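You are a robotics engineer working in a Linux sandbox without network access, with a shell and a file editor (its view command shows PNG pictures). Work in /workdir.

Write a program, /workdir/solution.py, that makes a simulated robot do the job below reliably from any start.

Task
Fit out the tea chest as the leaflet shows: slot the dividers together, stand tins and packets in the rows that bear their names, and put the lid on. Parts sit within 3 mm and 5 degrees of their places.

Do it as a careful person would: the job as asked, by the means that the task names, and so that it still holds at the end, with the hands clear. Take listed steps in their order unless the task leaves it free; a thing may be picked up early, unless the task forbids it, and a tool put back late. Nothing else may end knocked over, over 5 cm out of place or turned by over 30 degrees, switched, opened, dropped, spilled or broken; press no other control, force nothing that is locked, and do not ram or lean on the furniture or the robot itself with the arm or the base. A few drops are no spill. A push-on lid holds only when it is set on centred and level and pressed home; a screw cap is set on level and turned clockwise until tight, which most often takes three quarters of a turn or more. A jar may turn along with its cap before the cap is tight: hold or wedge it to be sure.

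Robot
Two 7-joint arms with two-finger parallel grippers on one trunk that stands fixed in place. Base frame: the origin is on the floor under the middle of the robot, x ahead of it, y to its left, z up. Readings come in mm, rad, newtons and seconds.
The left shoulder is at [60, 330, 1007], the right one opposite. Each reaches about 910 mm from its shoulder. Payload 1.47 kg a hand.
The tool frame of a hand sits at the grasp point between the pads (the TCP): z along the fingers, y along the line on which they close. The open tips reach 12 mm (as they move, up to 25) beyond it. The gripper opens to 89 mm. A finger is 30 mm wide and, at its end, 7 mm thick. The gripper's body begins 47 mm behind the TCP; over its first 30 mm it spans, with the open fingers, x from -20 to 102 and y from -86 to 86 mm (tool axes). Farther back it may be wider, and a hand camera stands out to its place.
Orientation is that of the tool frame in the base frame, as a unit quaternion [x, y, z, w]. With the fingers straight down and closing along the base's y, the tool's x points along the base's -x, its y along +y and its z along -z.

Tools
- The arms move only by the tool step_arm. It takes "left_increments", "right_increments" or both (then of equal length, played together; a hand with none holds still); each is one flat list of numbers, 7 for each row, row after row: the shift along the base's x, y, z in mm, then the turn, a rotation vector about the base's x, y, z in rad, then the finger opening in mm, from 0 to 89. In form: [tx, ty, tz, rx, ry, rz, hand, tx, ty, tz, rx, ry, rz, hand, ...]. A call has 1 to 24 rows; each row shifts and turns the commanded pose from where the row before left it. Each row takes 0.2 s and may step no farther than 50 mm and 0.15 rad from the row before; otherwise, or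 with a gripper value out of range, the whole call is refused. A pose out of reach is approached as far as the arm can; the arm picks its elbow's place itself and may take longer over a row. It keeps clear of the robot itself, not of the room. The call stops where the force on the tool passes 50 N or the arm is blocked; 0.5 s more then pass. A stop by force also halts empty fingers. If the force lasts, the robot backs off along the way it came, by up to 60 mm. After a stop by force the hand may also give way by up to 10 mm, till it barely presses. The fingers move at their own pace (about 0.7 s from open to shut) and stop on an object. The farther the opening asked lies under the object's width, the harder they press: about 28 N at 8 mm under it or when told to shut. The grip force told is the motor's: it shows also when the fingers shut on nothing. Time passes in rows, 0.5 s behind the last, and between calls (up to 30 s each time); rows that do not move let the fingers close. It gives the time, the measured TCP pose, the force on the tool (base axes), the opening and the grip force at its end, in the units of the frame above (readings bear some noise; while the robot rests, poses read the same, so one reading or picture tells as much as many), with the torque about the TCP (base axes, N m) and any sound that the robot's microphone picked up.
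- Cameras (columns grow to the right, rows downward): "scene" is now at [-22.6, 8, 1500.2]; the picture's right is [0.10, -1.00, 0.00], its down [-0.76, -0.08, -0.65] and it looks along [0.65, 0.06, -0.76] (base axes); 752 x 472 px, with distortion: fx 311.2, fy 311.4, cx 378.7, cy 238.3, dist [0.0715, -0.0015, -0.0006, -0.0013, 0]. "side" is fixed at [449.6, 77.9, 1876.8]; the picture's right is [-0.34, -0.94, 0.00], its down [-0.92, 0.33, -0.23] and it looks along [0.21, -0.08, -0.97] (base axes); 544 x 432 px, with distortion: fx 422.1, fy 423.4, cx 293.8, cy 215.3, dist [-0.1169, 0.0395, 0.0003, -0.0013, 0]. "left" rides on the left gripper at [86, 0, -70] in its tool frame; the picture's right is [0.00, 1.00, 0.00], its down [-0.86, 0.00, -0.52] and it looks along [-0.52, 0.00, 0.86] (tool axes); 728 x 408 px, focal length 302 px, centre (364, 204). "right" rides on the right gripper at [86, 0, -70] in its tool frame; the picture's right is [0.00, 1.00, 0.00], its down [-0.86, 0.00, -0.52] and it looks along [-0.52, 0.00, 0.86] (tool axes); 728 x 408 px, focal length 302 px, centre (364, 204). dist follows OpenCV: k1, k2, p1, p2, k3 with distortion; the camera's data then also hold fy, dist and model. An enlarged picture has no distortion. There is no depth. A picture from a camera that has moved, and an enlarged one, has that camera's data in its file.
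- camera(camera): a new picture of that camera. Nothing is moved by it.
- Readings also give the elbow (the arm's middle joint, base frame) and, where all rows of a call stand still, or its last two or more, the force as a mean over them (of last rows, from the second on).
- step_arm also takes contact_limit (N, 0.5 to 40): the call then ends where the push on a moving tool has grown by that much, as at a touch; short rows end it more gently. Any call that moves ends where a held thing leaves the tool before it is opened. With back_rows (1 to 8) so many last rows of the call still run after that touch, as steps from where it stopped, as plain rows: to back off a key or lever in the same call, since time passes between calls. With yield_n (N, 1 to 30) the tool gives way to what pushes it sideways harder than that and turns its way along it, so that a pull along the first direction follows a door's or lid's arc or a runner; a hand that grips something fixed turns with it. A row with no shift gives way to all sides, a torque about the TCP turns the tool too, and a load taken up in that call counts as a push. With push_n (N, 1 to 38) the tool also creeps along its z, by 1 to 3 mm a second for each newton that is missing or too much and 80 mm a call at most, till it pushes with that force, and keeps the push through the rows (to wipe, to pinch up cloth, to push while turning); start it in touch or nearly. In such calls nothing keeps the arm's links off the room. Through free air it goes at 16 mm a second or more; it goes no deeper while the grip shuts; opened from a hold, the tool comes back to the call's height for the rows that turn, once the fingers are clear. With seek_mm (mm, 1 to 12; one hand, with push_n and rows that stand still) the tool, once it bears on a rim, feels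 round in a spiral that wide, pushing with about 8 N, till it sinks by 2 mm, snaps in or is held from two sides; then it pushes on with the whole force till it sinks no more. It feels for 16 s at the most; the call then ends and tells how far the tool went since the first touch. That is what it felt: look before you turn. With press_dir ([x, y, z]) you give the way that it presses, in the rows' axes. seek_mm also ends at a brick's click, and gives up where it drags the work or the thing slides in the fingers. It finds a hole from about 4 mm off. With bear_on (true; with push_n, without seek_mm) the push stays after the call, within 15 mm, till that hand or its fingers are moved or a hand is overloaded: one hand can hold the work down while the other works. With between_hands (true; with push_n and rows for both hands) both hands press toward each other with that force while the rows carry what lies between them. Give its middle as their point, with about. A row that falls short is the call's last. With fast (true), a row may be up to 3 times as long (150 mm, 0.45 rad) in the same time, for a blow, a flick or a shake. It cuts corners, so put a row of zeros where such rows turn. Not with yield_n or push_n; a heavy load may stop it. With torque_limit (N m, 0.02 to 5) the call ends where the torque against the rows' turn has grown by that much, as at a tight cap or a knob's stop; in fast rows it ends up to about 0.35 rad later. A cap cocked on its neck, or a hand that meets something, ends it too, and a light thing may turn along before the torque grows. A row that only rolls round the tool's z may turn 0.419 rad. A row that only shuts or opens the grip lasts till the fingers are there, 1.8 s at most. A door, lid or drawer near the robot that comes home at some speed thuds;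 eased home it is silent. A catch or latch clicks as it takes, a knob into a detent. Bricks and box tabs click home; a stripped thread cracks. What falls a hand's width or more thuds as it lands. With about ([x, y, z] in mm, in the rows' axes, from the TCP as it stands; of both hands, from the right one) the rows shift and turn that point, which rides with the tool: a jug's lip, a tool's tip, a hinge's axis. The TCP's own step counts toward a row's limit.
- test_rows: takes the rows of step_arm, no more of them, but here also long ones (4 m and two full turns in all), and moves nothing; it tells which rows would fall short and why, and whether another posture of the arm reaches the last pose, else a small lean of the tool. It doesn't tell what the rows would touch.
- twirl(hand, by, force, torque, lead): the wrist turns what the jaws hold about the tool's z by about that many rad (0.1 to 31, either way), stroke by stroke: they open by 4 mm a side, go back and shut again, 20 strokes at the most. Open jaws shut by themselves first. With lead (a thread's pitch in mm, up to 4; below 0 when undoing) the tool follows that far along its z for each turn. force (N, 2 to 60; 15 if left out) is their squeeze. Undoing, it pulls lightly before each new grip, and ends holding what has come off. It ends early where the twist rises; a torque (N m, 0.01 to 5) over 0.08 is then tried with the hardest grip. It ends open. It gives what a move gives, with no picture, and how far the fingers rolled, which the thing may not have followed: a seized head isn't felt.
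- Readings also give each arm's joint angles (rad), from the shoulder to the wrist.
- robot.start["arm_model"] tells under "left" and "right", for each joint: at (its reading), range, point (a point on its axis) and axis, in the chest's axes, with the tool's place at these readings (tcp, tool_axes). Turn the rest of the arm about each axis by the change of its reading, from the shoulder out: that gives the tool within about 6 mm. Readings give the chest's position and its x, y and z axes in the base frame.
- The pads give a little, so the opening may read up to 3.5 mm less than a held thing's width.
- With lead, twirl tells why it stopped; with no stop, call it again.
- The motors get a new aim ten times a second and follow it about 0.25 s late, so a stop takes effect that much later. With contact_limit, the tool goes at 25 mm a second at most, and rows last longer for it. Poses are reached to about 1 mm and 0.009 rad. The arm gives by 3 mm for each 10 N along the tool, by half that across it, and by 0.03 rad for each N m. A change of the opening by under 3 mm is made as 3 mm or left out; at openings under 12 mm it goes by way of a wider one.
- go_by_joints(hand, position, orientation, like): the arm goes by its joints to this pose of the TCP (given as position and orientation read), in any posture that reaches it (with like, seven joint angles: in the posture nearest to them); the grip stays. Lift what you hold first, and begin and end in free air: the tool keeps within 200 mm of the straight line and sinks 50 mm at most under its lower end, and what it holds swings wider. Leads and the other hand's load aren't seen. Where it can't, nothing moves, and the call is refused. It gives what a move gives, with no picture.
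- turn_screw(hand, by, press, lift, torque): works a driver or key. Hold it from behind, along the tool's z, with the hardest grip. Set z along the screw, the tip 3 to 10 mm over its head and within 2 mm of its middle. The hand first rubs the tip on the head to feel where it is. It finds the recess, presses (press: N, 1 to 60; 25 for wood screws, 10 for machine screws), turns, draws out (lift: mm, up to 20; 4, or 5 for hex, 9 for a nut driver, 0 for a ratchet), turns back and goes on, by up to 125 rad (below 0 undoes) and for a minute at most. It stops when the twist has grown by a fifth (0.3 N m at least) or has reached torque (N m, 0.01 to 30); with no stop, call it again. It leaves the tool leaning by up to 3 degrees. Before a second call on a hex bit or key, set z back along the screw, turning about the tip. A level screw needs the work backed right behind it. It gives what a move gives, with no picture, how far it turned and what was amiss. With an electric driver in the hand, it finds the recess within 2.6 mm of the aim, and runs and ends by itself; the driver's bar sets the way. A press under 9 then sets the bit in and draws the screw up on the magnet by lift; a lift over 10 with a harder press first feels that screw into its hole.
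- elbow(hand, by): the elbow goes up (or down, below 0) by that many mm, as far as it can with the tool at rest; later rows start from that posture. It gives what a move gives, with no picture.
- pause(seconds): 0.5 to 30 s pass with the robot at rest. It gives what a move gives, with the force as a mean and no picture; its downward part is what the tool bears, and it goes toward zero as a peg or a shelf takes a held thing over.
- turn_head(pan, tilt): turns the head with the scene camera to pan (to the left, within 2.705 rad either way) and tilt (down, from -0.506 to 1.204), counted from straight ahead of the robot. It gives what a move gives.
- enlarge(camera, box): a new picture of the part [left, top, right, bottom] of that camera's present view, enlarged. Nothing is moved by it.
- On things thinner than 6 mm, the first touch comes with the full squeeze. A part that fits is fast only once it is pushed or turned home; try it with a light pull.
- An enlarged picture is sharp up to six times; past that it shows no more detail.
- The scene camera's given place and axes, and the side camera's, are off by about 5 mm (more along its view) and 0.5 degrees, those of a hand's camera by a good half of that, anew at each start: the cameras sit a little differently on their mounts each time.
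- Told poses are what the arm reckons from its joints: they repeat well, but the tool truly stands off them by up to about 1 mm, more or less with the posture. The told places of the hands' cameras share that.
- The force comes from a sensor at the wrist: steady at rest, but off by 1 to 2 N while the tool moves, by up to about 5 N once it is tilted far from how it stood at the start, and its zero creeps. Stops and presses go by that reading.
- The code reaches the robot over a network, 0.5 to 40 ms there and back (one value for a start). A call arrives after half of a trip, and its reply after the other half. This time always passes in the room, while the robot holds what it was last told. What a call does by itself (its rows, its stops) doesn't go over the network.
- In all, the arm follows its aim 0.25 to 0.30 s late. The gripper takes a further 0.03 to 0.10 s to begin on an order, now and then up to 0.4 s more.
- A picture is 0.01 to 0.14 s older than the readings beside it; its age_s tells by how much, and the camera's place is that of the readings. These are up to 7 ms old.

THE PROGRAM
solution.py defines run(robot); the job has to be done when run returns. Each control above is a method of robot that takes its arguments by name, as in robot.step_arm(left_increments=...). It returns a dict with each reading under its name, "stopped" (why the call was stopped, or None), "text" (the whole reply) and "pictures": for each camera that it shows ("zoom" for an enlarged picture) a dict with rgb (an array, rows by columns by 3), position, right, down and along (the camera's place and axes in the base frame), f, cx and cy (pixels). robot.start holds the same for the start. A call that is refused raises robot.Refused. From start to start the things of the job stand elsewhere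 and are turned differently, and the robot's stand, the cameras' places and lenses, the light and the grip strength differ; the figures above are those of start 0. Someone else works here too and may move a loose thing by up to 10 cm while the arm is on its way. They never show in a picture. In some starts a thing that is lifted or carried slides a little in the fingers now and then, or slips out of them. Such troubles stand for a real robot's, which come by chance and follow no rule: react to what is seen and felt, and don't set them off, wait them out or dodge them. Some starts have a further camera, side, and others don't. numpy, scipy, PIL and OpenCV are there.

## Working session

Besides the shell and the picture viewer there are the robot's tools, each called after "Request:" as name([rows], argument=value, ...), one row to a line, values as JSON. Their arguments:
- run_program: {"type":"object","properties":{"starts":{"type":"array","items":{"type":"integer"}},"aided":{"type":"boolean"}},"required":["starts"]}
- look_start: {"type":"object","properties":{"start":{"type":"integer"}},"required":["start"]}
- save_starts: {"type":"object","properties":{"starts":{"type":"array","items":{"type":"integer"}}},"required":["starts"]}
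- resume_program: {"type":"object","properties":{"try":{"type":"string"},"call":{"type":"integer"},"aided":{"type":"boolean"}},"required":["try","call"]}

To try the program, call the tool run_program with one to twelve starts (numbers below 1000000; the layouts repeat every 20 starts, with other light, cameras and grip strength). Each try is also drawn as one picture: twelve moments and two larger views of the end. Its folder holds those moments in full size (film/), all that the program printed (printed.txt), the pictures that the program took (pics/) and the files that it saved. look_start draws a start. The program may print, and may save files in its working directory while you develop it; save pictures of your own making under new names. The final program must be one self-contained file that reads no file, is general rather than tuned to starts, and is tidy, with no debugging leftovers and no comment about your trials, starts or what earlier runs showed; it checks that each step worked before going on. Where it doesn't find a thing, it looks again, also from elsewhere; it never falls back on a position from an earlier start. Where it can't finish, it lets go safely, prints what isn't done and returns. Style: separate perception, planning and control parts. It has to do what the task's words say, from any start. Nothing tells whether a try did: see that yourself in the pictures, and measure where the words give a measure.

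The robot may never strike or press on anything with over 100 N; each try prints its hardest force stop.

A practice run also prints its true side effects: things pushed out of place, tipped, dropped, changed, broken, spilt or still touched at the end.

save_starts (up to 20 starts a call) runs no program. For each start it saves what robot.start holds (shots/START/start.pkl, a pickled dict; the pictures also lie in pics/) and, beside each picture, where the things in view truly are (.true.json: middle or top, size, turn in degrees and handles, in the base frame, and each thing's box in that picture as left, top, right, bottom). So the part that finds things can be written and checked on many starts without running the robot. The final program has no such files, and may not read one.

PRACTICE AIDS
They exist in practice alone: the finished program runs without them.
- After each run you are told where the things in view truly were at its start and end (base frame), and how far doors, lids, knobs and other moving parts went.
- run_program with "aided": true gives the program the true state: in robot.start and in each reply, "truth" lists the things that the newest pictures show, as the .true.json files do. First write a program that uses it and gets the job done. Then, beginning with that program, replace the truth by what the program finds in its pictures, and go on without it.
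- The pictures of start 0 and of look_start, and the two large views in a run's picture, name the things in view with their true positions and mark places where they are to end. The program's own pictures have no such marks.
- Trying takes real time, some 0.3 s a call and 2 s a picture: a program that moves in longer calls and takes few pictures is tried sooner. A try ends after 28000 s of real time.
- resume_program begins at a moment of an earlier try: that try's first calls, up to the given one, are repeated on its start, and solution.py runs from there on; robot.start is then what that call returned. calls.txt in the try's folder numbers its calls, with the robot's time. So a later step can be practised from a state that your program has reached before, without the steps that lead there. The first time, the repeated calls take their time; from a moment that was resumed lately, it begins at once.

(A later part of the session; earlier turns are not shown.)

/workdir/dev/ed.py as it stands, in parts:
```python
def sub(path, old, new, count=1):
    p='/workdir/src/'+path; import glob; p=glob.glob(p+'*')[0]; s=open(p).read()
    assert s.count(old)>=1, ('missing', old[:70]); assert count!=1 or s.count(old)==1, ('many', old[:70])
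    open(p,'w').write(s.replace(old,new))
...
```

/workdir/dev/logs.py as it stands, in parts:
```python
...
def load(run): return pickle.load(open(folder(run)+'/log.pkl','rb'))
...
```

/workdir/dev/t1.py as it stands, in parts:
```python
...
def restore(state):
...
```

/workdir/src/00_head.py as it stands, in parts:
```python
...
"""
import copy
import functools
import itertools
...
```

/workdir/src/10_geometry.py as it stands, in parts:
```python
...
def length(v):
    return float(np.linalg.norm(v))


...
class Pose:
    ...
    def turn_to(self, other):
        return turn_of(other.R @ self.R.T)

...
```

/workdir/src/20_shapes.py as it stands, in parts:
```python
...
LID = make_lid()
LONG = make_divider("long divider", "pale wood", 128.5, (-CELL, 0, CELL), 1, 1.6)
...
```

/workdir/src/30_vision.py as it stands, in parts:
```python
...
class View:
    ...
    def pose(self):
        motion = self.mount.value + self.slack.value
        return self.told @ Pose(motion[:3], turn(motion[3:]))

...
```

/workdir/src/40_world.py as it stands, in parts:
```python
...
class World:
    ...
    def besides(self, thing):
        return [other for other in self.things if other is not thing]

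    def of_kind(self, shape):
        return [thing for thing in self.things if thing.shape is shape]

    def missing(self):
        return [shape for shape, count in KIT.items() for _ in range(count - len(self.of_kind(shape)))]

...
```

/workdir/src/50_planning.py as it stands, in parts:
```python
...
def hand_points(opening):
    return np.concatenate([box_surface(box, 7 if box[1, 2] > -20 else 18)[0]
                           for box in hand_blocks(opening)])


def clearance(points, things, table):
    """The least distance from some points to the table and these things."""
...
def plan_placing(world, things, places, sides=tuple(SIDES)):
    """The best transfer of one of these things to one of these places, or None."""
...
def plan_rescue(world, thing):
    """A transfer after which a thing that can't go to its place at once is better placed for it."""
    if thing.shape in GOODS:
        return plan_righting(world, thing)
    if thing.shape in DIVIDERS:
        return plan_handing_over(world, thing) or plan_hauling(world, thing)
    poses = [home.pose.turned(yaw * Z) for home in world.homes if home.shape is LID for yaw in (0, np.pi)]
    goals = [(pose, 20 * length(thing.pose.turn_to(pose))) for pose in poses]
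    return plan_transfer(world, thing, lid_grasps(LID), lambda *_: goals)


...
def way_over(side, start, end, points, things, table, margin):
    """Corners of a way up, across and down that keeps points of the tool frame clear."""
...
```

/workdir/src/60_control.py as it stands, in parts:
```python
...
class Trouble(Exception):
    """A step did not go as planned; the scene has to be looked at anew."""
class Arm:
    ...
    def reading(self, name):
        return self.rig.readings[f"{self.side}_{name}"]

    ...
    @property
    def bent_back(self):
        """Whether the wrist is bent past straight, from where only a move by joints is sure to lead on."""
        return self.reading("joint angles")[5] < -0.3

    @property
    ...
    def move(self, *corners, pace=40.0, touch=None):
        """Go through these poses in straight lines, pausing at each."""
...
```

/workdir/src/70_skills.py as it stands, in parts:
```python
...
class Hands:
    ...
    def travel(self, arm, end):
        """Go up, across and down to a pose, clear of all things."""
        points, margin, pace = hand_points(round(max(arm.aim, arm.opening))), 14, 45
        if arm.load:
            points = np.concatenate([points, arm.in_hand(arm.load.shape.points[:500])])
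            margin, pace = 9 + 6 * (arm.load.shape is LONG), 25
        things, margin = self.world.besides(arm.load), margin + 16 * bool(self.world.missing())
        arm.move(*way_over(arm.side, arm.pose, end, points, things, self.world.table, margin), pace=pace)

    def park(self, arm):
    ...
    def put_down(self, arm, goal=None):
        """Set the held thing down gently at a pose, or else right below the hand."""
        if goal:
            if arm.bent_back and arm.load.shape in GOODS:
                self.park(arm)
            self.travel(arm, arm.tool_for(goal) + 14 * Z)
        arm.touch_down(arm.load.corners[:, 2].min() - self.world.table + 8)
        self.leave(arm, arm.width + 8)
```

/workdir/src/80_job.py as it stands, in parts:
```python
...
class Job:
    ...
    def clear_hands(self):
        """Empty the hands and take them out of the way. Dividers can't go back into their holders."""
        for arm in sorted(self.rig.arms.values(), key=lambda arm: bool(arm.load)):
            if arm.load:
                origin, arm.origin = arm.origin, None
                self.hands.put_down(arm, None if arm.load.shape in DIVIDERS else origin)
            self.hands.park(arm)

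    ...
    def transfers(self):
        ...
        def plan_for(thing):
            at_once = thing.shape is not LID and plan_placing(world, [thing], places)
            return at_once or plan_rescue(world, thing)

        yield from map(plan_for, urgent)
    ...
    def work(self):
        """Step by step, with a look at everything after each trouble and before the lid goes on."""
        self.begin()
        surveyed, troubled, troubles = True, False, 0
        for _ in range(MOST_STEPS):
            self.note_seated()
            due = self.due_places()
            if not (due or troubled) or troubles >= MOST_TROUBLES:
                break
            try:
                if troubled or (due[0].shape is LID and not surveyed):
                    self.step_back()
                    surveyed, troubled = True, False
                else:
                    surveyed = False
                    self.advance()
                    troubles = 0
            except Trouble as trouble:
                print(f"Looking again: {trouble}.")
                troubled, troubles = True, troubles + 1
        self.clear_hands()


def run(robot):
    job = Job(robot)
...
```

```bash
cd /workdir; python3 - <<'E'
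import pickle,numpy as np,glob
np.set_printoptions(precision=2,suppress=True,linewidth=200)
for f in sorted(glob.glob('runs/02[6789]_*/log.pkl')):
    log=pickle.load(open(f,'rb')); show=0
    for i,l in enumerate(log):
        r=l[2]
        if not isinstance(r,dict):
            if show: print('   ',i,l[0],r[:70])
            continue
        if l[0] not in('step_arm','go_by_joints'): continue
        for s in ('left','right'):
            j=r.get(s+'_joint angles')
            if j is None: continue
            if j[5]<-0.0 and not show and r[s+'_grasp_force']>5: print(f); show=7; side=s
        if show:
            print('   ',i,l[0],side,np.array(r[side+'_position']).round(),np.array(r[side+'_joint angles']),r[side+'_opening'],'SHORT' if 'out of reach' in r['text'] else ''); show-=1
E
```

```text
runs/027_start137/log.pkl
    536 step_arm right [ 574. -162.  766.] [-1.58 -1.24  1.98  2.44 -0.29 -0.61  1.34] 46.8 
    537 step_arm right [ 605. -148.  786.] [-2.43 -1.12  2.63  0.97  0.07  1.63 -0.71] 46.8 
    538 step_arm right [ 605. -148.  776.] [-2.43 -1.14  2.63  0.96  0.08  1.62 -0.71] 46.8 
    539 step_arm right [ 605. -148.  776.] [-2.43 -1.14  2.63  0.95  0.08  1.62 -0.71] 46.8 
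    540 step_arm right [ 605. -148.  776.] [-2.42 -1.14  2.63  0.96  0.08  1.62 -0.71] 54.8 
    541 step_arm right [ 605. -149.  819.] [-2.38 -1.1   2.53  0.95  0.13  1.69 -0.76] 54.8 
    543 step_arm right [ 563. -163.  906.] [-2.25 -0.81  2.48  1.23  0.04  1.7  -0.78] 54.8 
runs/027_start137/log.pkl
    706 step_arm right [ 660. -315.  763.] [ 0.89  1.12 -0.95  2.25 -0.24 -0.82  0.85] 46.8 
    707 step_arm right [ 609. -313.  786.] [-0.13  1.14  0.34  0.84 -0.24  1.82  0.14] 46.8 
    708 step_arm right [ 610. -313.  775.] [-0.12  1.16  0.34  0.83 -0.24  1.81  0.14] 46.8 
    709 step_arm right [ 610. -313.  774.] [-0.12  1.16  0.33  0.83 -0.24  1.81  0.14] 46.8 
    710 step_arm right [ 610. -313.  774.] [-0.12  1.16  0.34  0.83 -0.24  1.81  0.14] 54.8 
    711 step_arm right [ 610. -313.  817.] [-0.12  1.11  0.34  0.8  -0.23  1.89  0.13] 54.8 
    713 step_arm right [ 564. -314.  908.] [-0.2   0.78  0.37  1.14 -0.17  1.89  0.15] 54.8 
runs/027_start139/log.pkl
    435 step_arm right [ 574. -172.  771.] [ 2.48 -1.13 -2.13  2.47  0.23 -1.02 -1.28] 46.9 
    436 step_arm right [ 594. -155.  802.] [ 3.06 -1.49 -1.6   1.12  1.44 -1.65 -3.  ] 46.9 SHORT
    437 step_arm right [ 574. -173.  785.] [ 2.29 -1.56 -1.8   2.43  0.44 -1.17 -1.88] 46.9 
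    438 step_arm right [ 574. -173.  771.] [ 2.29 -1.6  -1.83  2.42  0.38 -1.17 -1.89] 46.9 
    439 step_arm right [ 574. -173.  771.] [ 2.29 -1.6  -1.83  2.42  0.38 -1.17 -1.89] 46.9 
    440 step_arm right [ 574. -173.  771.] [ 2.29 -1.6  -1.83  2.42  0.38 -1.17 -1.88] 54.9 
    441 step_arm right [ 573. -173.  817.] [ 2.27 -1.51 -1.72  2.45  0.53 -1.18 -1.89] 54.9 
runs/027_start139/log.pkl
    463 step_arm right [ 574. -171.  770.] [ 2.51 -1.09 -2.16  2.47  0.23 -1.01 -1.24] 46.9 
    464 step_arm right [ 594. -155.  803.] [ 3.06 -1.49 -1.61  1.11  1.44 -1.65 -3.01] 46.9 SHORT
    465 step_arm right [ 573. -172.  784.] [ 2.29 -1.57 -1.79  2.43  0.45 -1.17 -1.9 ] 46.9 
    466 step_arm right [ 574. -171.  770.] [ 2.29 -1.59 -1.83  2.42  0.39 -1.17 -1.89] 46.9 
    467 step_arm right [ 574. -171.  770.] [ 2.29 -1.59 -1.84  2.42  0.38 -1.17 -1.89] 46.9 
    468 step_arm right [ 574. -171.  770.] [ 2.29 -1.59 -1.84  2.42  0.38 -1.17 -1.89] 54.9 
    469 step_arm right [ 573. -171.  818.] [ 2.28 -1.5  -1.71  2.45  0.55 -1.17 -1.9 ] 54.9 
runs/027_start139/log.pkl
    678 step_arm right [ 750. -167.  767.] [ 0.69  0.96 -0.61  1.77 -0.47 -0.29  1.01] 45.8 
    679 step_arm right [ 737. -186.  795.] [ 0.54  0.76 -0.42  1.81 -0.62 -0.05  0.85] 33.2 
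    680 step_arm right [ 693. -196.  908.] [ 0.52  0.38 -0.36  2.02 -0.64  0.12  0.74] 33.2 
    681 go_by_joints right [ 430. -420. 1000.] [-0.04 -0.46 -0.2   2.42 -0.06  1.   -0.19] 33.2 
    685 go_by_joints right [ 430. -420. 1000.] [-0.04 -0.46 -0.2   2.42 -0.06  1.   -0.19] 33.2 
    687 go_by_joints right [ 430. -420. 1000.] [-0.04 -0.46 -0.2   2.42 -0.06  1.   -0.19] 33.2 
    689 go_by_joints right [ 430. -420. 1000.] [-0.04 -0.46 -0.2   2.42 -0.06  1.   -0.19] 33.2 
runs/027_start139/log.pkl
    760 step_arm right [ 586. -294.  760.] [-2.18 -1.    2.31  2.5  -0.04 -0.95  0.65] 45.8 
    761 step_arm right [ 609. -388.  780.] [-3.02 -1.18  2.68  0.83  0.31  1.82 -0.24] 45.8 
    762 step_arm right [ 610. -387.  766.] [-2.94 -1.26  2.44  0.79  0.52  1.86 -0.31] 45.8 
    763 step_arm right [ 609. -387.  766.] [-2.94 -1.26  2.43  0.81  0.52  1.85 -0.31] 45.8 
    764 step_arm right [ 609. -387.  766.] [-2.94 -1.26  2.43  0.8   0.52  1.85 -0.31] 55.3 
    765 step_arm right [ 608. -388.  815.] [-2.94 -1.2   2.4   0.78  0.51  1.94 -0.32] 55.3 
    767 step_arm right [ 563. -383.  907.] [-2.76 -0.9   2.32  1.12  0.41  1.94 -0.39] 55.3 
runs/027_start140/log.pkl
    344 step_arm right [ 676. -314.  786.] [-0.32  0.58  0.32  2.09 -0.09 -0.01 -0.26] 46.4 
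    345 step_arm right [ 682. -266.  846.] [-0.21  0.45  0.3   2.06 -0.1   0.14 -0.14] 60.8 
    346 step_arm right [ 651. -270.  905.] [-0.33  0.25  0.42  2.16  0.01  0.24 -0.2 ] 60.8 
    347 go_by_joints right [ 430. -421. 1000.] [-0.04 -0.46 -0.2   2.43 -0.06  1.   -0.2 ] 60.8 
    351 go_by_joints right [ 430. -421. 1000.] [-0.04 -0.46 -0.2   2.43 -0.06  1.   -0.2 ] 60.8 
    353 go_by_joints right [ 430. -421. 1000.] [-0.04 -0.46 -0.2   2.43 -0.06  1.   -0.2 ] 60.8 
    355 go_by_joints right [ 430. -420. 1000.] [-0.04 -0.46 -0.2   2.43 -0.06  1.   -0.2 ] 60.8 
runs/027_start140/log.pkl
    385 step_arm right [ 579. -164.  767.] [ 0.06  0.62  0.25  2.46  0.06 -0.71 -0.45] 46.8 
    386 step_arm right [ 590. -143.  784.] [ 1.49  1.09 -1.07  1.86  0.18  0.73 -1.54] 46.8 
    387 step_arm right [ 591. -143.  772.] [ 1.48  1.11 -1.05  1.85  0.18  0.72 -1.52] 46.8 
    388 step_arm right [ 591. -143.  772.] [ 1.48  1.11 -1.05  1.85  0.18  0.72 -1.52] 46.8 
    389 step_arm right [ 591. -143.  772.] [ 1.48  1.11 -1.05  1.85  0.18  0.72 -1.52] 54.8 
    390 step_arm right [ 590. -143.  824.] [ 1.52  1.01 -1.12  1.87  0.12  0.78 -1.55] 54.8 
    392 step_arm right [ 550. -158.  907.] [ 1.76  0.86 -1.35  2.02  0.06  0.87 -1.6 ] 54.8 
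runs/028_start135/log.pkl
    408 step_arm right [ 568. -171.  771.] [ 2.54 -1.05 -2.18  2.48  0.25 -1.02 -1.19] 47.2 
    409 step_arm right [ 587. -150.  802.] [ 3.06 -1.23 -1.95  1.42  1.58 -1.42 -3.06] 47.2 SHORT
    410 step_arm right [ 567. -171.  785.] [ 2.33 -1.44 -1.85  2.45  0.44 -1.15 -1.73] 47.2 
    411 step_arm right [ 567. -171.  770.] [ 2.34 -1.46 -1.89  2.44  0.39 -1.15 -1.72] 47.2 
    412 step_arm right [ 567. -171.  770.] [ 2.34 -1.46 -1.9   2.44  0.38 -1.16 -1.72] 47.2 
    413 step_arm right [ 567. -171.  770.] [ 2.34 -1.46 -1.9   2.44  0.39 -1.15 -1.72] 55.2 
    414 step_arm right [ 567. -171.  816.] [ 2.31 -1.36 -1.78  2.48  0.53 -1.14 -1.72] 55.2 
runs/028_start135/log.pkl
    440 step_arm right [ 574. -166.  765.] [ 2.77 -0.97 -2.37  2.44  0.25 -1.11 -1.03] 46.7 
    441 step_arm right [ 589. -152.  792.] [ 3.06 -1.32 -1.89  1.4   1.47 -1.5  -3.06] 46.7 SHORT
    442 step_arm right [ 574. -168.  779.] [ 2.4  -1.53 -1.86  2.39  0.38 -1.3  -1.8 ] 46.7 
    443 step_arm right [ 574. -168.  768.] [ 2.41 -1.56 -1.88  2.38  0.35 -1.3  -1.81] 46.7 
    444 step_arm right [ 574. -168.  765.] [ 2.41 -1.57 -1.89  2.38  0.34 -1.3  -1.81] 46.7 
    445 step_arm right [ 574. -168.  765.] [ 2.41 -1.57 -1.89  2.38  0.34 -1.3  -1.81] 46.7 
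    446 step_arm right [ 574. -168.  764.] [ 2.41 -1.57 -1.89  2.38  0.33 -1.3  -1.81] 46.7 
runs/028_start136/log.pkl
    456 step_arm right [ 691. -344.  767.] [ 0.36  0.77 -0.42  2.14 -0.12 -0.51  0.69] 46.8 
    457 step_arm right [ 638. -254.  847.] [-0.69  0.47  0.78  2.29 -0.07 -0.08  1.3 ] 60.8 
    458 step_arm right [ 607. -258.  907.] [-1.15  0.31  1.24  2.4   0.01  0.04  1.28] 60.8 
    459 go_by_joints right [ 430. -420. 1000.] [-0.04 -0.46 -0.19  2.43 -0.06  0.99 -0.2 ] 60.8 
    463 go_by_joints right [ 430. -420. 1000.] [-0.04 -0.46 -0.19  2.43 -0.06  1.   -0.19] 60.8 
    465 go_by_joints right [ 430. -420. 1000.] [-0.04 -0.46 -0.19  2.43 -0.06  1.   -0.19] 60.8 
    467 go_by_joints right [ 430. -420. 1000.] [-0.04 -0.46 -0.19  2.43 -0.06  1.   -0.19] 60.8 
runs/028_start136/log.pkl
    505 step_arm right [ 666. -307.  767.] [ 0.83  0.95 -0.94  2.18 -0.54 -0.59  0.95] 46.8 
    506 step_arm right [ 590. -174.  847.] [-1.06  0.83  1.19  2.32 -0.29  0.1   2.22] 46.8 
    507 step_arm right [ 590. -174.  783.] [-0.93  0.93  1.01  2.3  -0.31 -0.03  2.14] 46.8 
    508 step_arm right [ 590. -174.  772.] [-0.9   0.95  0.98  2.29 -0.31 -0.05  2.12] 46.8 
    509 step_arm right [ 590. -174.  772.] [-0.91  0.95  0.98  2.29 -0.31 -0.04  2.12] 46.8 
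    510 step_arm right [ 590. -174.  772.] [-0.9   0.95  0.98  2.29 -0.31 -0.04  2.12] 54.8 
    511 step_arm right [ 590. -174.  824.] [-1.01  0.85  1.12  2.32 -0.26  0.04  2.16] 54.8 
runs/028_start136/log.pkl
    602 step_arm right [ 665. -306.  766.] [ 0.82  0.94 -0.9   2.2  -0.46 -0.6   0.86] 46.8 
    603 step_arm right [ 590. -173.  846.] [-1.06  0.82  1.19  2.32 -0.27  0.1   2.2 ] 46.8 
    604 step_arm right [ 591. -174.  785.] [-0.93  0.92  1.02  2.29 -0.29 -0.01  2.13] 46.8 
    605 step_arm right [ 590. -174.  774.] [-0.91  0.94  0.99  2.29 -0.29 -0.03  2.11] 46.8 
    606 step_arm right [ 590. -174.  774.] [-0.91  0.94  0.99  2.29 -0.29 -0.04  2.11] 46.8 
    607 step_arm right [ 590. -174.  774.] [-0.91  0.94  0.99  2.29 -0.29 -0.04  2.11] 55.6 
    608 step_arm right [ 590. -174.  829.] [-1.02  0.83  1.14  2.32 -0.24  0.06  2.15] 55.6 
runs/028_start138/log.pkl
    506 step_arm right [ 588. -160.  778.] [ 0.61  0.46 -0.34  2.26 -0.57 -0.    0.9 ] 46.0 
    507 step_arm right [ 588. -160.  778.] [ 0.6   0.46 -0.34  2.26 -0.57 -0.    0.9 ] 46.0 
    508 step_arm right [ 588. -160.  778.] [ 0.61  0.46 -0.34  2.26 -0.57 -0.    0.9 ] 55.1 
    509 step_arm right [ 587. -161.  820.] [ 0.55  0.33 -0.26  2.28 -0.53  0.11  0.83] 55.1 
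    511 step_arm right [ 545. -175.  908.] [ 0.53 -0.01 -0.21  2.41 -0.46  0.32  0.72] 55.1 
    512 go_by_joints right [ 429. -420. 1000.] [-0.03 -0.47 -0.2   2.43 -0.06  0.99 -0.19] 55.1 
    513 step_arm right [ 679. -400.  812.] [-0.    0.52 -0.11  1.94  0.27  0.34 -0.33] 64.0 
runs/028_start138/log.pkl
    657 step_arm right [ 769. -188.  759.] [ 0.92  1.22 -0.94  1.7  -0.44 -0.27  1.25] 46.8 
    658 step_arm right [ 608. -389.  778.] [-0.11  1.14  0.06  0.83 -0.1   1.8  -0.06] 46.8 
    659 step_arm right [ 608. -389.  767.] [-0.11  1.16  0.06  0.83 -0.1   1.78 -0.06] 46.8 
    660 step_arm right [ 608. -389.  767.] [-0.11  1.16  0.06  0.82 -0.1   1.79 -0.06] 46.8 
    661 step_arm right [ 608. -389.  767.] [-0.11  1.16  0.06  0.83 -0.1   1.78 -0.06] 54.9 
    662 step_arm right [ 608. -389.  818.] [-0.11  1.09  0.06  0.8  -0.1   1.88 -0.07] 54.9 
    664 step_arm right [ 563. -384.  907.] [-0.12  0.76  0.07  1.13 -0.09  1.88 -0.06] 54.9 
runs/028_start139/log.pkl
    369 step_arm right [ 575. -171.  770.] [ 0.62  0.79 -0.45  2.44 -0.3  -1.07  0.14] 46.9 
    370 step_arm right [ 610. -143.  792.] [ 0.43  1.09  0.08  0.89 -0.39  1.71 -0.5 ] 46.9 
    371 step_arm right [ 611. -143.  781.] [ 0.43  1.11  0.08  0.89 -0.39  1.69 -0.49] 46.9 
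    372 step_arm right [ 611. -143.  781.] [ 0.43  1.11  0.08  0.88 -0.39  1.69 -0.49] 46.9 
    373 step_arm right [ 611. -143.  781.] [ 0.43  1.11  0.08  0.89 -0.39  1.69 -0.49] 54.9 
    374 step_arm right [ 610. -143.  816.] [ 0.43  1.06  0.08  0.87 -0.39  1.75 -0.51] 54.9 
    376 step_arm right [ 568. -157.  908.] [ 0.42  0.74  0.1   1.17 -0.38  1.77 -0.5 ] 54.9 
runs/028_start139/log.pkl
    414 step_arm right [ 588. -159.  775.] [ 0.59  0.47 -0.33  2.24 -0.66 -0.    0.99] 46.9 
    415 step_arm right [ 588. -159.  773.] [ 0.57  0.47 -0.31  2.24 -0.65  0.01  0.98] 54.9 
    416 step_arm right [ 588. -159.  818.] [ 0.48  0.33 -0.2   2.26 -0.59  0.12  0.88] 54.9 
    418 step_arm right [ 544. -173.  907.] [ 0.44 -0.01 -0.12  2.41 -0.45  0.33  0.72] 54.9 
    419 go_by_joints right [ 430. -421. 1000.] [-0.04 -0.46 -0.2   2.43 -0.06  0.99 -0.19] 54.9 
    420 step_arm right [ 600. -158.  805.] [ 0.25  0.47  0.06  1.94 -0.04  0.63  0.02] 63.7 
    422 step_arm right [ 598. -160.  806.] [ 0.25  0.46  0.06  1.95 -0.04  0.63  0.02] 63.7 
runs/028_start141/log.pkl
    289 step_arm right [ 579. -162.  780.] [ 1.43  1.09 -1.07  2.47 -0.19 -0.73  1.22] 46.8 
    290 step_arm right [ 580. -162.  769.] [ 1.41  1.12 -1.05  2.45 -0.16 -0.74  1.22] 46.8 
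    291 step_arm right [ 580. -162.  769.] [ 1.41  1.12 -1.04  2.45 -0.15 -0.75  1.22] 46.8 
    292 step_arm right [ 580. -162.  769.] [ 1.41  1.12 -1.04  2.45 -0.15 -0.75  1.22] 54.9 
    293 step_arm right [ 580. -162.  816.] [ 1.46  0.96 -1.14  2.5  -0.23 -0.68  1.15] 54.9 
    295 step_arm right [ 537. -176.  908.] [ 1.87  0.65 -1.58  2.7  -0.38 -0.5   1.03] 54.9 
    296 go_by_joints right [ 430. -420. 1000.] [-0.04 -0.46 -0.19  2.43 -0.06  1.   -0.19] 54.9 
runs/028_start141/log.pkl
    401 step_arm right [ 582. -168.  768.] [-0.4   0.9   0.89  2.38  0.55 -0.93 -1.24] 45.9 
    402 step_arm right [ 591. -144.  784.] [ 1.49  1.08 -1.07  1.87  0.17  0.72 -1.53] 45.9 
    403 step_arm right [ 591. -144.  772.] [ 1.47  1.1  -1.04  1.86  0.17  0.71 -1.52] 45.9 
    404 step_arm right [ 591. -144.  772.] [ 1.47  1.1  -1.04  1.86  0.17  0.71 -1.52] 45.9 
    405 step_arm right [ 591. -144.  772.] [ 1.47  1.1  -1.04  1.86  0.17  0.71 -1.52] 55.2 
    406 step_arm right [ 590. -144.  824.] [ 1.52  1.   -1.12  1.88  0.11  0.77 -1.54] 55.2 
    408 step_arm right [ 551. -158.  908.] [ 1.76  0.85 -1.34  2.03  0.04  0.86 -1.6 ] 55.2 
runs/028_start141/log.pkl
    764 step_arm right [ 572. -314.  786.] [ 0.98  1.06 -1.04  2.55 -0.33 -1.11  1.  ] 43.2 
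    765 step_arm right [ 572. -314.  774.] [ 0.96  1.09 -1.    2.53 -0.3  -1.13  0.99] 43.2 
    766 step_arm right [ 572. -314.  774.] [ 0.96  1.09 -1.    2.53 -0.29 -1.13  0.99] 43.2 
    767 step_arm right [ 572. -314.  774.] [ 0.96  1.09 -1.    2.54 -0.3  -1.13  0.99] 52.5 
    768 step_arm right [ 572. -314.  816.] [ 1.02  0.95 -1.12  2.58 -0.41 -1.06  0.98] 52.5 
    770 step_arm right [ 527. -315.  909.] [ 1.44  0.63 -1.64  2.78 -0.7  -0.85  0.95] 52.5 
    771 go_by_joints right [ 430. -420. 1001.] [-0.04 -0.47 -0.2   2.43 -0.06  1.   -0.2 ] 52.5 
runs/028_start142/log.pkl
    480 step_arm right [ 593. -236.  782.] [ 0.4   0.41 -0.27  2.34 -0.39 -0.06  0.57] 46.0 
    481 step_arm right [ 592. -236.  770.] [ 0.41  0.45 -0.28  2.33 -0.39 -0.1   0.58] 46.0 
    482 step_arm right [ 593. -236.  769.] [ 0.4   0.45 -0.27  2.33 -0.39 -0.1   0.58] 46.0 
    483 step_arm right [ 593. -236.  767.] [ 0.41  0.46 -0.28  2.33 -0.39 -0.1   0.58] 55.3 
    484 step_arm right [ 592. -237.  821.] [ 0.33  0.29 -0.19  2.35 -0.37  0.04  0.52] 55.3 
    486 step_arm right [ 549. -245.  907.] [ 0.31 -0.05 -0.14  2.48 -0.31  0.26  0.44] 55.3 
    487 go_by_joints right [ 430. -420. 1000.] [-0.04 -0.46 -0.19  2.43 -0.06  1.   -0.19] 55.3 
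runs/028_start142/log.pkl
    508 step_arm right [ 589. -165.  760.] [-0.29  0.7   0.38  2.35 -0.55 -0.55  0.05] 46.7 
    509 step_arm right [ 589. -165.  812.] [-0.43  0.56  0.51  2.39 -0.64 -0.43  0.17] 32.9 
    510 step_arm right [ 546. -178.  908.] [-1.25  0.41  1.27  2.5  -1.11 -0.16  0.59] 32.9 
    511 go_by_joints right [ 430. -420. 1000.] [-0.04 -0.47 -0.2   2.43 -0.06  0.99 -0.2 ] 32.9 
    515 go_by_joints right [ 430. -420. 1000.] [-0.04 -0.46 -0.19  2.43 -0.06  0.99 -0.2 ] 32.9 
    517 go_by_joints right [ 430. -420. 1000.] [-0.04 -0.47 -0.19  2.43 -0.06  0.99 -0.2 ] 32.9 
    519 go_by_joints right [ 430. -420. 1000.] [-0.04 -0.46 -0.19  2.43 -0.06  1.   -0.2 ] 32.9 
runs/028_start142/log.pkl
    707 step_arm right [ 576. -309.  765.] [-2.27 -0.9   2.36  2.55 -0.07 -0.96  0.54] 46.7 
    708 step_arm right [ 601. -370.  797.] [-3.07 -1.43  1.98  0.61 -1.87 -1.65  3.  ] 46.7 SHORT
    709 step_arm right [ 575. -309.  779.] [-1.97 -1.26  1.95  2.53 -0.36 -1.03  1.16] 46.7 
    710 step_arm right [ 576. -310.  765.] [-1.98 -1.3   1.99  2.52 -0.32 -1.04  1.15] 46.7 
    711 step_arm right [ 575. -309.  764.] [-1.98 -1.31  1.99  2.52 -0.31 -1.04  1.15] 46.7 
    712 step_arm right [ 575. -309.  764.] [-1.98 -1.3   1.99  2.52 -0.31 -1.04  1.15] 54.7 
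    713 step_arm right [ 575. -309.  816.] [-1.93 -1.15  1.85  2.57 -0.47 -0.99  1.13] 54.7 
runs/028_start142/log.pkl
    735 step_arm right [ 584. -309.  759.] [-0.41  0.88  0.63  2.44  0.42 -1.15 -0.72] 46.7 
    736 step_arm right [ 608. -389.  778.] [ 0.15  1.19 -0.55  0.83  0.38  1.83 -0.26] 46.7 
    737 step_arm right [ 608. -389.  766.] [ 0.15  1.21 -0.54  0.83  0.38  1.81 -0.26] 46.7 
    738 step_arm right [ 608. -389.  766.] [ 0.14  1.21 -0.54  0.82  0.38  1.82 -0.26] 46.7 
    739 step_arm right [ 608. -389.  766.] [ 0.15  1.21 -0.54  0.83  0.37  1.81 -0.26] 54.7 
    740 step_arm right [ 608. -389.  818.] [ 0.14  1.14 -0.54  0.8   0.35  1.9  -0.26] 54.7 
    742 step_arm right [ 563. -384.  907.] [ 0.27  0.83 -0.59  1.14  0.26  1.9  -0.29] 54.7 
runs/029_start135/log.pkl
    354 step_arm right [ 580. -166.  769.] [ 0.56  0.63 -0.36  2.44 -0.32 -0.73  0.09] 46.7 
    355 step_arm right [ 536. -179.  932.] [ 0.57 -0.09 -0.37  2.67 -0.38 -0.24 -0.01] 46.7 
    356 go_by_joints right [ 430. -420. 1000.] [-0.03 -0.47 -0.2   2.43 -0.06  1.   -0.2 ] 46.7 
    357 step_arm right [ 590. -144.  783.] [ 0.41  0.67  0.22  1.79 -1.08  1.12 -0.78] 46.7 
    358 step_arm right [ 590. -144.  772.] [ 0.41  0.69  0.21  1.78 -1.09  1.11 -0.76] 46.7 
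    359 step_arm right [ 590. -144.  772.] [ 0.42  0.69  0.21  1.78 -1.09  1.12 -0.77] 46.7 
    360 step_arm right [ 590. -144.  772.] [ 0.42  0.69  0.21  1.78 -1.09  1.12 -0.77] 54.7 
runs/029_start135/log.pkl
    447 step_arm right [ 572. -173.  770.] [ 2.48 -1.11 -2.16  2.48  0.2  -1.02 -1.24] 47.2 
    448 step_arm right [ 529. -187.  932.] [ 1.89 -0.55 -1.44  2.75  0.56 -0.67 -1.1 ] 47.2 
    449 go_by_joints right [ 430. -420. 1000.] [-0.04 -0.46 -0.19  2.42 -0.06  1.   -0.2 ] 47.2 
    450 step_arm right [ 609. -179.  793.] [ 0.08  0.76 -0.02  1.51  0.61  1.25  0.81] 46.7 
    451 step_arm right [ 609. -179.  782.] [ 0.08  0.78 -0.02  1.5   0.61  1.23  0.8 ] 46.7 
    452 step_arm right [ 609. -178.  782.] [ 0.08  0.78 -0.02  1.5   0.61  1.23  0.8 ] 46.7 
    453 step_arm right [ 609. -179.  780.] [ 0.08  0.78 -0.02  1.51  0.61  1.23  0.79] 54.7 
runs/029_start141/log.pkl
    333 step_arm right [ 665. -316.  768.] [-0.37  0.76  0.55  2.2   0.48 -0.64 -0.65] 45.9 
    334 step_arm right [ 620. -318.  933.] [-0.26  0.11  0.44  2.41  0.78 -0.23 -0.69] 45.9 
    335 go_by_joints REFUSED it found no way there; nothing moved
    336 step_arm right [ 430. -420. 1001.] [ 0.2  -0.5  -0.41  2.42 -0.19  1.01 -0.09] 45.9 
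    337 step_arm right [ 593. -146.  786.] [ 0.62  0.65 -0.03  1.8  -0.95  1.02 -0.85] 45.9 
    338 step_arm right [ 593. -146.  773.] [ 0.62  0.68 -0.04  1.79 -0.96  1.   -0.83] 45.9 
    339 step_arm right [ 593. -146.  773.] [ 0.62  0.68 -0.04  1.79 -0.96  1.   -0.83] 45.9 
    340 step_arm right [ 593. -146.  773.] [ 0.62  0.68 -0.04  1.79 -0.96  1.   -0.83] 55.2 
runs/029_start141/log.pkl
    468 step_arm right [ 580. -160.  786.] [ 1.18  0.69 -0.79  2.45 -0.02 -0.49  0.7 ] 46.8 
    469 step_arm right [ 581. -161.  774.] [ 1.15  0.73 -0.77  2.44 -0.01 -0.52  0.71] 46.8 
    470 step_arm right [ 582. -161.  774.] [ 1.16  0.73 -0.77  2.44 -0.01 -0.52  0.71] 46.8 
    471 step_arm right [ 581. -161.  774.] [ 1.15  0.73 -0.77  2.44 -0.01 -0.52  0.71] 55.5 
    472 step_arm right [ 581. -161.  821.] [ 1.25  0.57 -0.87  2.48 -0.01 -0.41  0.63] 55.5 
    474 step_arm right [ 539. -174.  908.] [ 1.98  0.35 -1.55  2.64  0.17 -0.2   0.38] 55.5 
    475 go_by_joints right [ 430. -420. 1000.] [-0.04 -0.47 -0.2   2.43 -0.06  1.   -0.19] 55.5 
runs/029_start143/log.pkl
    702 step_arm right [ 582. -174.  766.] [-0.57  0.87  0.65  2.43 -0.38 -0.71 -0.36] 46.8 
    703 step_arm right [ 538. -186.  932.] [-1.38  0.38  1.38  2.64 -0.77 -0.39  0.22] 46.8 
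    704 go_by_joints REFUSED it found no way there; nothing moved
    705 step_arm right [ 431. -420. 1000.] [-2.28  0.8   2.25  2.38 -0.65  1.21  0.3 ] 46.8 
    706 step_arm right [ 612. -319.  787.] [-0.49  1.16  0.79  1.03 -0.35  1.69  0.68] 46.8 
    707 step_arm right [ 612. -319.  774.] [-0.49  1.18  0.78  1.03 -0.35  1.67  0.67] 46.8 
    708 step_arm right [ 612. -320.  774.] [-0.48  1.18  0.77  1.03 -0.35  1.67  0.67] 46.8 
    709 step_arm right [ 612. -320.  774.] [-0.48  1.18  0.77  1.03 -0.35  1.67  0.67] 55.6 
runs/029_start144/log.pkl
    341 step_arm left [754. 226. 827.] [-0.46  0.81  0.62  1.82 -0.26 -0.02 -0.42] 46.4 
    342 step_arm left [754. 228. 797.] [-0.43  0.88  0.58  1.81 -0.27 -0.07 -0.42] 46.4 
    343 step_arm left [754. 228. 799.] [-0.43  0.88  0.58  1.81 -0.27 -0.07 -0.42] 46.4 
    344 step_arm left [754. 227. 799.] [-0.42  0.87  0.57  1.8  -0.26 -0.06 -0.41] 46.4 
    345 step_arm left [754. 227. 795.] [-0.42  0.88  0.57  1.81 -0.27 -0.08 -0.42] 46.4 
    346 step_arm left [754. 227. 794.] [-0.42  0.88  0.57  1.81 -0.27 -0.08 -0.42] 54.0 
    347 step_arm left [753. 227. 824.] [-0.45  0.81  0.61  1.83 -0.26 -0.03 -0.41] 54.0 
runs/029_start144/log.pkl
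    384 step_arm right [ 594. -160.  767.] [ 0.62  0.5  -0.35  2.24 -0.49 -0.02  0.83] 46.0 
    385 step_arm right [ 594. -160.  767.] [ 0.64  0.51 -0.36  2.24 -0.48 -0.03  0.84] 46.0 
    386 step_arm right [ 594. -160.  767.] [ 0.64  0.51 -0.37  2.24 -0.49 -0.03  0.84] 55.2 
    387 step_arm right [ 594. -160.  816.] [ 0.59  0.36 -0.3   2.26 -0.47  0.09  0.78] 55.2 
    389 step_arm right [ 551. -174.  909.] [ 0.59  0.   -0.28  2.39 -0.45  0.33  0.71] 55.6 
    390 go_by_joints right [ 431. -419. 1000.] [-0.03 -0.46 -0.2   2.42 -0.06  1.   -0.19] 55.2 
    391 step_arm right [ 430. -419. 1000.] [-0.03 -0.46 -0.2   2.42 -0.06  1.   -0.19] 55.2 
runs/029_start144/log.pkl
    567 step_arm right [ 676. -309.  762.] [-0.28  0.77  0.46  2.16  0.45 -0.61 -0.57] 46.8 
    568 step_arm right [ 631. -311.  933.] [-0.08  0.13  0.26  2.37  0.74 -0.21 -0.64] 46.8 
    569 go_by_joints REFUSED it found no way there; nothing moved
    570 step_arm right [ 430. -419. 1001.] [ 0.53 -0.59 -0.67  2.41 -0.39  1.07  0.08] 46.4 
    571 step_arm right [ 596. -226.  780.] [ 0.84  0.61 -0.45  1.99 -0.86  0.73 -0.93] 46.4 
    572 step_arm right [ 597. -226.  766.] [ 0.83  0.65 -0.45  1.98 -0.87  0.71 -0.91] 46.4 
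    573 step_arm right [ 597. -226.  766.] [ 0.83  0.65 -0.45  1.98 -0.87  0.71 -0.9 ] 46.4 
    574 step_arm right [ 596. -226.  765.] [ 0.83  0.65 -0.45  1.98 -0.87  0.71 -0.9 ] 54.8 
runs/029_start144/log.pkl
    601 step_arm right [ 589. -159.  778.] [ 1.24  0.9  -0.81  2.43  0.13 -0.71  0.76] 46.0 
    602 step_arm right [ 589. -160.  766.] [ 1.22  0.94 -0.78  2.41  0.14 -0.73  0.77] 46.0 
    603 step_arm right [ 589. -160.  766.] [ 1.22  0.94 -0.78  2.42  0.14 -0.73  0.77] 46.0 
    604 step_arm right [ 589. -159.  764.] [ 1.21  0.94 -0.78  2.41  0.14 -0.73  0.77] 55.2 
    605 step_arm right [ 589. -159.  822.] [ 1.29  0.74 -0.88  2.48  0.11 -0.62  0.68] 55.2 
    607 step_arm right [ 548. -173.  909.] [ 1.78  0.44 -1.31  2.67  0.26 -0.46  0.4 ] 55.2 
    608 go_by_joints right [ 430. -420. 1001.] [-0.04 -0.47 -0.2   2.43 -0.06  1.   -0.19] 55.2 
runs/029_start144/log.pkl
    651 step_arm right [ 677. -159.  787.] [ 0.5   0.62 -0.26  2.01 -0.28 -0.03  0.56] 43.6 
    652 step_arm right [756.  90. 832.] [ 0.72  1.16 -0.26  0.84 -0.17  0.69  0.77] 43.6 
    654 step_arm right [757.  92. 830.] [ 0.68  1.24 -0.22  0.68 -0.14  0.82  0.72] 43.6 
    655 step_arm right [757.  91. 800.] [ 0.68  1.29 -0.22  0.66 -0.14  0.78  0.75] 43.6 
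    656 step_arm right [758.  91. 796.] [ 0.69  1.28 -0.23  0.7  -0.14  0.74  0.75] 43.6 
    657 step_arm right [757.  91. 793.] [ 0.68  1.29 -0.23  0.69 -0.14  0.75  0.75] 50.8 
    658 step_arm right [757.  91. 827.] [ 0.69  1.23 -0.22  0.71 -0.14  0.79  0.73] 50.4 
runs/029_start145/log.pkl
    489 step_arm right [ 572. -215.  760.] [-1.72 -1.18  2.08  2.51 -0.12 -0.73  1.1 ] 46.7 
    490 step_arm right [ 528. -226.  931.] [-1.11 -0.65  1.34  2.76 -0.4  -0.37  0.83] 32.9 
    491 step_arm right [ 528. -226.  931.] [-1.11 -0.65  1.34  2.76 -0.39 -0.37  0.84] 32.9 
    492 go_by_joints right [ 431. -420. 1000.] [-0.04 -0.46 -0.2   2.43 -0.05  1.   -0.2 ] 32.9 
    496 go_by_joints right [ 430. -420. 1000.] [-0.04 -0.46 -0.19  2.43 -0.06  1.   -0.2 ] 32.9 
    498 go_by_joints right [ 430. -420. 1000.] [-0.04 -0.46 -0.19  2.43 -0.06  1.   -0.2 ] 32.9 
    500 go_by_joints right [ 430. -420. 1000.] [-0.04 -0.46 -0.19  2.43 -0.06  1.   -0.2 ] 32.9 
runs/029_start145/log.pkl
    529 step_arm right [ 667. -313.  760.] [-0.16  0.72  0.28  2.21  0.32 -0.59 -0.35] 46.7 
    530 step_arm right [ 622. -314.  932.] [ 0.13  0.1   0.03  2.42  0.62 -0.2  -0.49] 46.7 
    531 go_by_joints REFUSED it found no way there; nothing moved
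    532 step_arm right [ 430. -420.  999.] [ 0.35 -0.53 -0.53  2.42 -0.27  1.03 -0.02] 46.7 
    533 step_arm right [ 484. -338.  926.] [ 0.42 -0.28 -0.52  2.5   0.18  0.66  0.47] 60.5 
    534 step_arm right [ 484. -338.  926.] [ 0.42 -0.28 -0.52  2.51  0.18  0.65  0.47] 60.5 
    535 go_by_joints right [ 430. -420. 1000.] [-0.04 -0.46 -0.19  2.43 -0.06  1.   -0.2 ] 60.5 
    539 go_by_joints right [ 430. -420. 1000.] [-0.04 -0.46 -0.19  2.42 -0.06  1.   -0.19] 60.5 
```

```bash
cd /workdir; grep -n "def " src/40_world.py; sed -n '/def astray/,/^    def [a-z_]*(.*/p;/def level/,/^$/p' src/40_world.py; sed -n 1,60p src/20_shapes.py
```

```text
10:def rest_height(shape, attitude):
15:def attitudes(shape, any_way_up):
23:def flips(shape):
30:def new_lines(view, z, known):
42:def lines_in_space(views, table, known, count=90):
62:def poses_along(shape, lines, rolls, floors):
79:def colour_spots(views, shape, floors, known):
101:def best_apart(p, scores, count, apart, R=None):
111:def find_chest(view):
133:def chest_at_strips(view, first, later, apart):
150:def word_turn(view, thing):
173:    def upright(degrees):
190:    def __init__(self, chest):
196:    def besides(self, thing):
199:    def of_kind(self, shape):
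202:    def missing(self):
205:    def in_chest(self, thing):
208:    def astray(self, thing):
212:    def uncovered(self):
215:    def forget(self, thing):
218:    def score(self, views, thing):
221:    def shows(self, views, thing):
226:    def sight_chest(self, view, calibrated=True):
231:        def try_out(guess, draws):
246:    def register(self, view, seen):
250:    def calibrate(self, views):
274:    def balance(self, mount, views):
287:    def align(self, views):
296:    def read_rows(self, view):
304:    def floor_under(self, thing):
309:    def level(self, thing):
317:    def resting_guess(self, thing, shift, turning):
328:    def free_guess(thing, shift, turning):
332:    def chest_guess(self, shift, turning, without=None):
339:    def track(self, views, guess, anchored=False, least=SEEN):
367:    def move_chest(self, pose):
371:    def track_chest(self, views):
378:    def confirm(self, views, thing):
390:    def overlaps(self, thing):
397:    def rests(self, thing):
403:    def candidates(self, scorer, any_way_up):
409:        def best_of(found, count):
432:    def rate(self, scorer, pose, any_way_up):
442:    def find(self, views, shape, any_way_up):
461:    def note_layout(self):
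    def astray(self, thing):
        """Whether a thing is anywhere but upright on the table."""
        return self.in_chest(thing) or not self.level(thing)

    def uncovered(self):
    def level(self, thing):
        """Set a thing that nearly stands on the table or in the chest exactly so. Tells if it does."""
        pose, z = thing.pose, self.floor_under(thing) + rest_height(thing.shape, np.eye(3))
        if abs(pose.p[2] - z) > 2.5 or (1 - pose.z[2] ** 2) * thing.shape.radius ** 2 > 4 or pose.z[2] < 0:
            return False
        thing.pose = level_pose((*pose.p[:2], z), heading(pose.x))
        return True


# ======================================================================================
# Shapes: the parts of the kit and the robot's own body
# ======================================================================================

# Colours as (hue in degrees, hue tolerance, least saturation).
COLOURS = {"blue": (222, 24, 0.25), "green": (115, 45, 0.28),
           "yellow": (46, 11, 0.70), "red": (0, 11, 0.58),
           "pale wood": (35, 9, 0.30), "red wood": (18, 9, 0.45)}

BOARD_TINT = np.array([1.32, 1.0, 0.665])     # red, green and blue of the board under the kit

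CELL = 66.0                     # pitch of the chest's cells
FLOOR = 8.0                     # heights over the chest's underside
LEDGE = 15.0
RIM = 34.0
INNER = (96.0, 129.0)           # half sizes of the chest's inside
OUTER = (112.0, 145.0)          # half sizes of its base, and of the lid
STRIP = (-99.0, 27.0)           # the rows' colour strips on the front wall: x, half length
ROWS = CELL * np.array([1.5, 0.5, -0.5, -1.5])
KNOB = (70.0, 13.5)             # the head of the lid's knob: height over the lid's foot, radius


def block(x, y, z):
    """A box as its low and high corner. Each side is a range, or a half size."""
    spans = [sorted(s) if np.ndim(s) else (-s, s) for s in (x, y, z)]
    return np.array(spans, float).T


def block_distance(blocks, points):
    out = np.maximum(blocks[:, None, 0] - points, points - blocks[:, None, 1])
    return (np.linalg.norm(np.maximum(out, 0), axis=2) + np.minimum(out.max(2), 0)).min(0)


def rectangle(hx, hy, cx=0.0, cy=0.0):
    return np.array([(-hx, -hy), (hx, -hy), (hx, hy), (-hx, hy)]) + (cx, cy)


def circle(radius, corners=36):
    angles = np.arange(corners) * 2 * np.pi / corners
    return radius / np.cos(np.pi / corners) * np.column_stack([np.cos(angles), np.sin(angles)])


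def outward(outline):
    """The outward normals of the sides of an anticlockwise outline."""
    sides = unit(np.roll(outline, -1, 0) - outline)
    return np.column_stack([sides[:, 1], -sides[:, 0], np.zeros(len(sides))])


def loop(outline, z, face=None, side=1):
    """Edges round an outline at height z, between its sides and a level face.

    An edge is (start, end, normal, other normal, seen only as a silhouette).
    """
    corners = np.column_stack([outline, np.full(len(outline), z)])
    return [(a, b, side * n if side else face, side * n if face is None else face, False)
            for a, b, n in zip(corners, np.roll(corners, -1, 0), outward(outline))]


def uprights(outline, low, high, smooth=False):
```

```bash
cd /workdir; cp -r src src_bak3; cat dev/ed.py; cat > /tmp/e1.py <<'E'
exec(open('/workdir/dev/ed.py').read())
sub('70','''        """Go up, across and down to a pose, clear of all things."""
        points, margin, pace = hand_points(round(max(arm.aim, arm.opening))), 14, 45
        if arm.load:
            points = np.concatenate([points, arm.in_hand(arm.load.shape.points[:500])])
            margin, pace = 9 + 6 * (arm.load.shape is LONG), 25
        things, margin = self.world.besides(arm.load), margin + 16 * bool(self.world.missing())
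        arm.move(*way_over(arm.side, arm.pose, end, points, things, self.world.table, margin), pace=pace)
''','''        """Go up, across and down to a pose, clear of all things. A load that catches is lifted higher."""
        points, margin = hand_points(round(max(arm.aim, arm.opening))), 14
        if arm.load:
            points = np.concatenate([points, arm.in_hand(arm.load.shape.points[:500])])
            margin = 9 + 6 * (arm.load.shape is LONG)
        things, margin = self.world.besides(arm.load), margin + 16 * bool(self.world.missing())
        for extra, touch in ((0, 3.5), (12, 3.5), (24, 12)):
            up, *onward = way_over(arm.side, arm.pose, end, points, things, self.world.table, margin + extra)
            if not arm.load:
                return arm.move(up, *onward, pace=45)
            arm.move(up, pace=25)
            if not arm.move(*onward, pace=25, touch=touch):
                return None
        raise Trouble(f"the {arm.load.shape.name} catches on something")
''')
sub('60','''    def bent_back(self):
        """Whether the wrist is bent past straight, from where only a move by joints is sure to lead on."""
        return self.reading("joint angles")[5] < -0.3
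''','''    def wound_up(self):
        """Whether the shoulder has turned over, from where only a move by joints is sure to lead on."""
        return abs(self.reading("joint angles")[0]) > 1.6
''')
sub('70','arm.bent_back','arm.wound_up')
sub('50','''    goals = [(pose, 20 * length(thing.pose.turn_to(pose))) for pose in poses]
''','''    goals = [(pose, 20 * length(thing.pose.turn_to(pose))) for pose in poses
             if clearance(pose(LID.points), world.besides(thing), -np.inf) > 3]
''')
sub('80','''            at_once = thing.shape is not LID and plan_placing(world, [thing], places)
            return at_once or plan_rescue(world, thing)
''','''            if thing.shape is LID:
                return plan_rescue(world, thing) or plan_placing(world, [thing], places)
            return plan_placing(world, [thing], places) or plan_rescue(world, thing)
''')
sub('80','''                troubled, troubles = True, troubles + 1
        self.clear_hands()
''','''                troubled, troubles = True, troubles + 1
        with contextlib.suppress(Trouble):
            self.clear_hands()          # what can't go back is set down where it is by the next call
        self.clear_hands()
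''')
sub('00','import copy\n','import contextlib\nimport copy\n')
E
python3 /tmp/e1.py; ./mk
cat > /tmp/t.py <<'E'
exec(open('/workdir/dev/t1.py').read())
log=load('026_start124'); st=next(l[2]['state'] for l in log if 'state' in l[2] and len(l[2]['state']['homes']))
W,m=restore(st); lid=W.of_kind(LID)[0]; print(clearance(lid.pose(LID.points),W.besides(lid),-np.inf))
E
python3 /tmp/t.py
```

```text
def sub(path, old, new, count=1):
    p='/workdir/src/'+path; import glob; p=glob.glob(p+'*')[0]; s=open(p).read()
    assert s.count(old)>=1, ('missing', old[:70]); assert count!=1 or s.count(old)==1, ('many', old[:70])
    open(p,'w').write(s.replace(old,new))
def cut(path, start, end, new):
    import glob; p=glob.glob('/workdir/src/'+path+'*')[0]; s=open(p).read()
    a=s.index(start); b=s.index(end,a) if end else len(s); open(p,'w').write(s[:a]+new+s[b:])
2438 solution.py
inf
```

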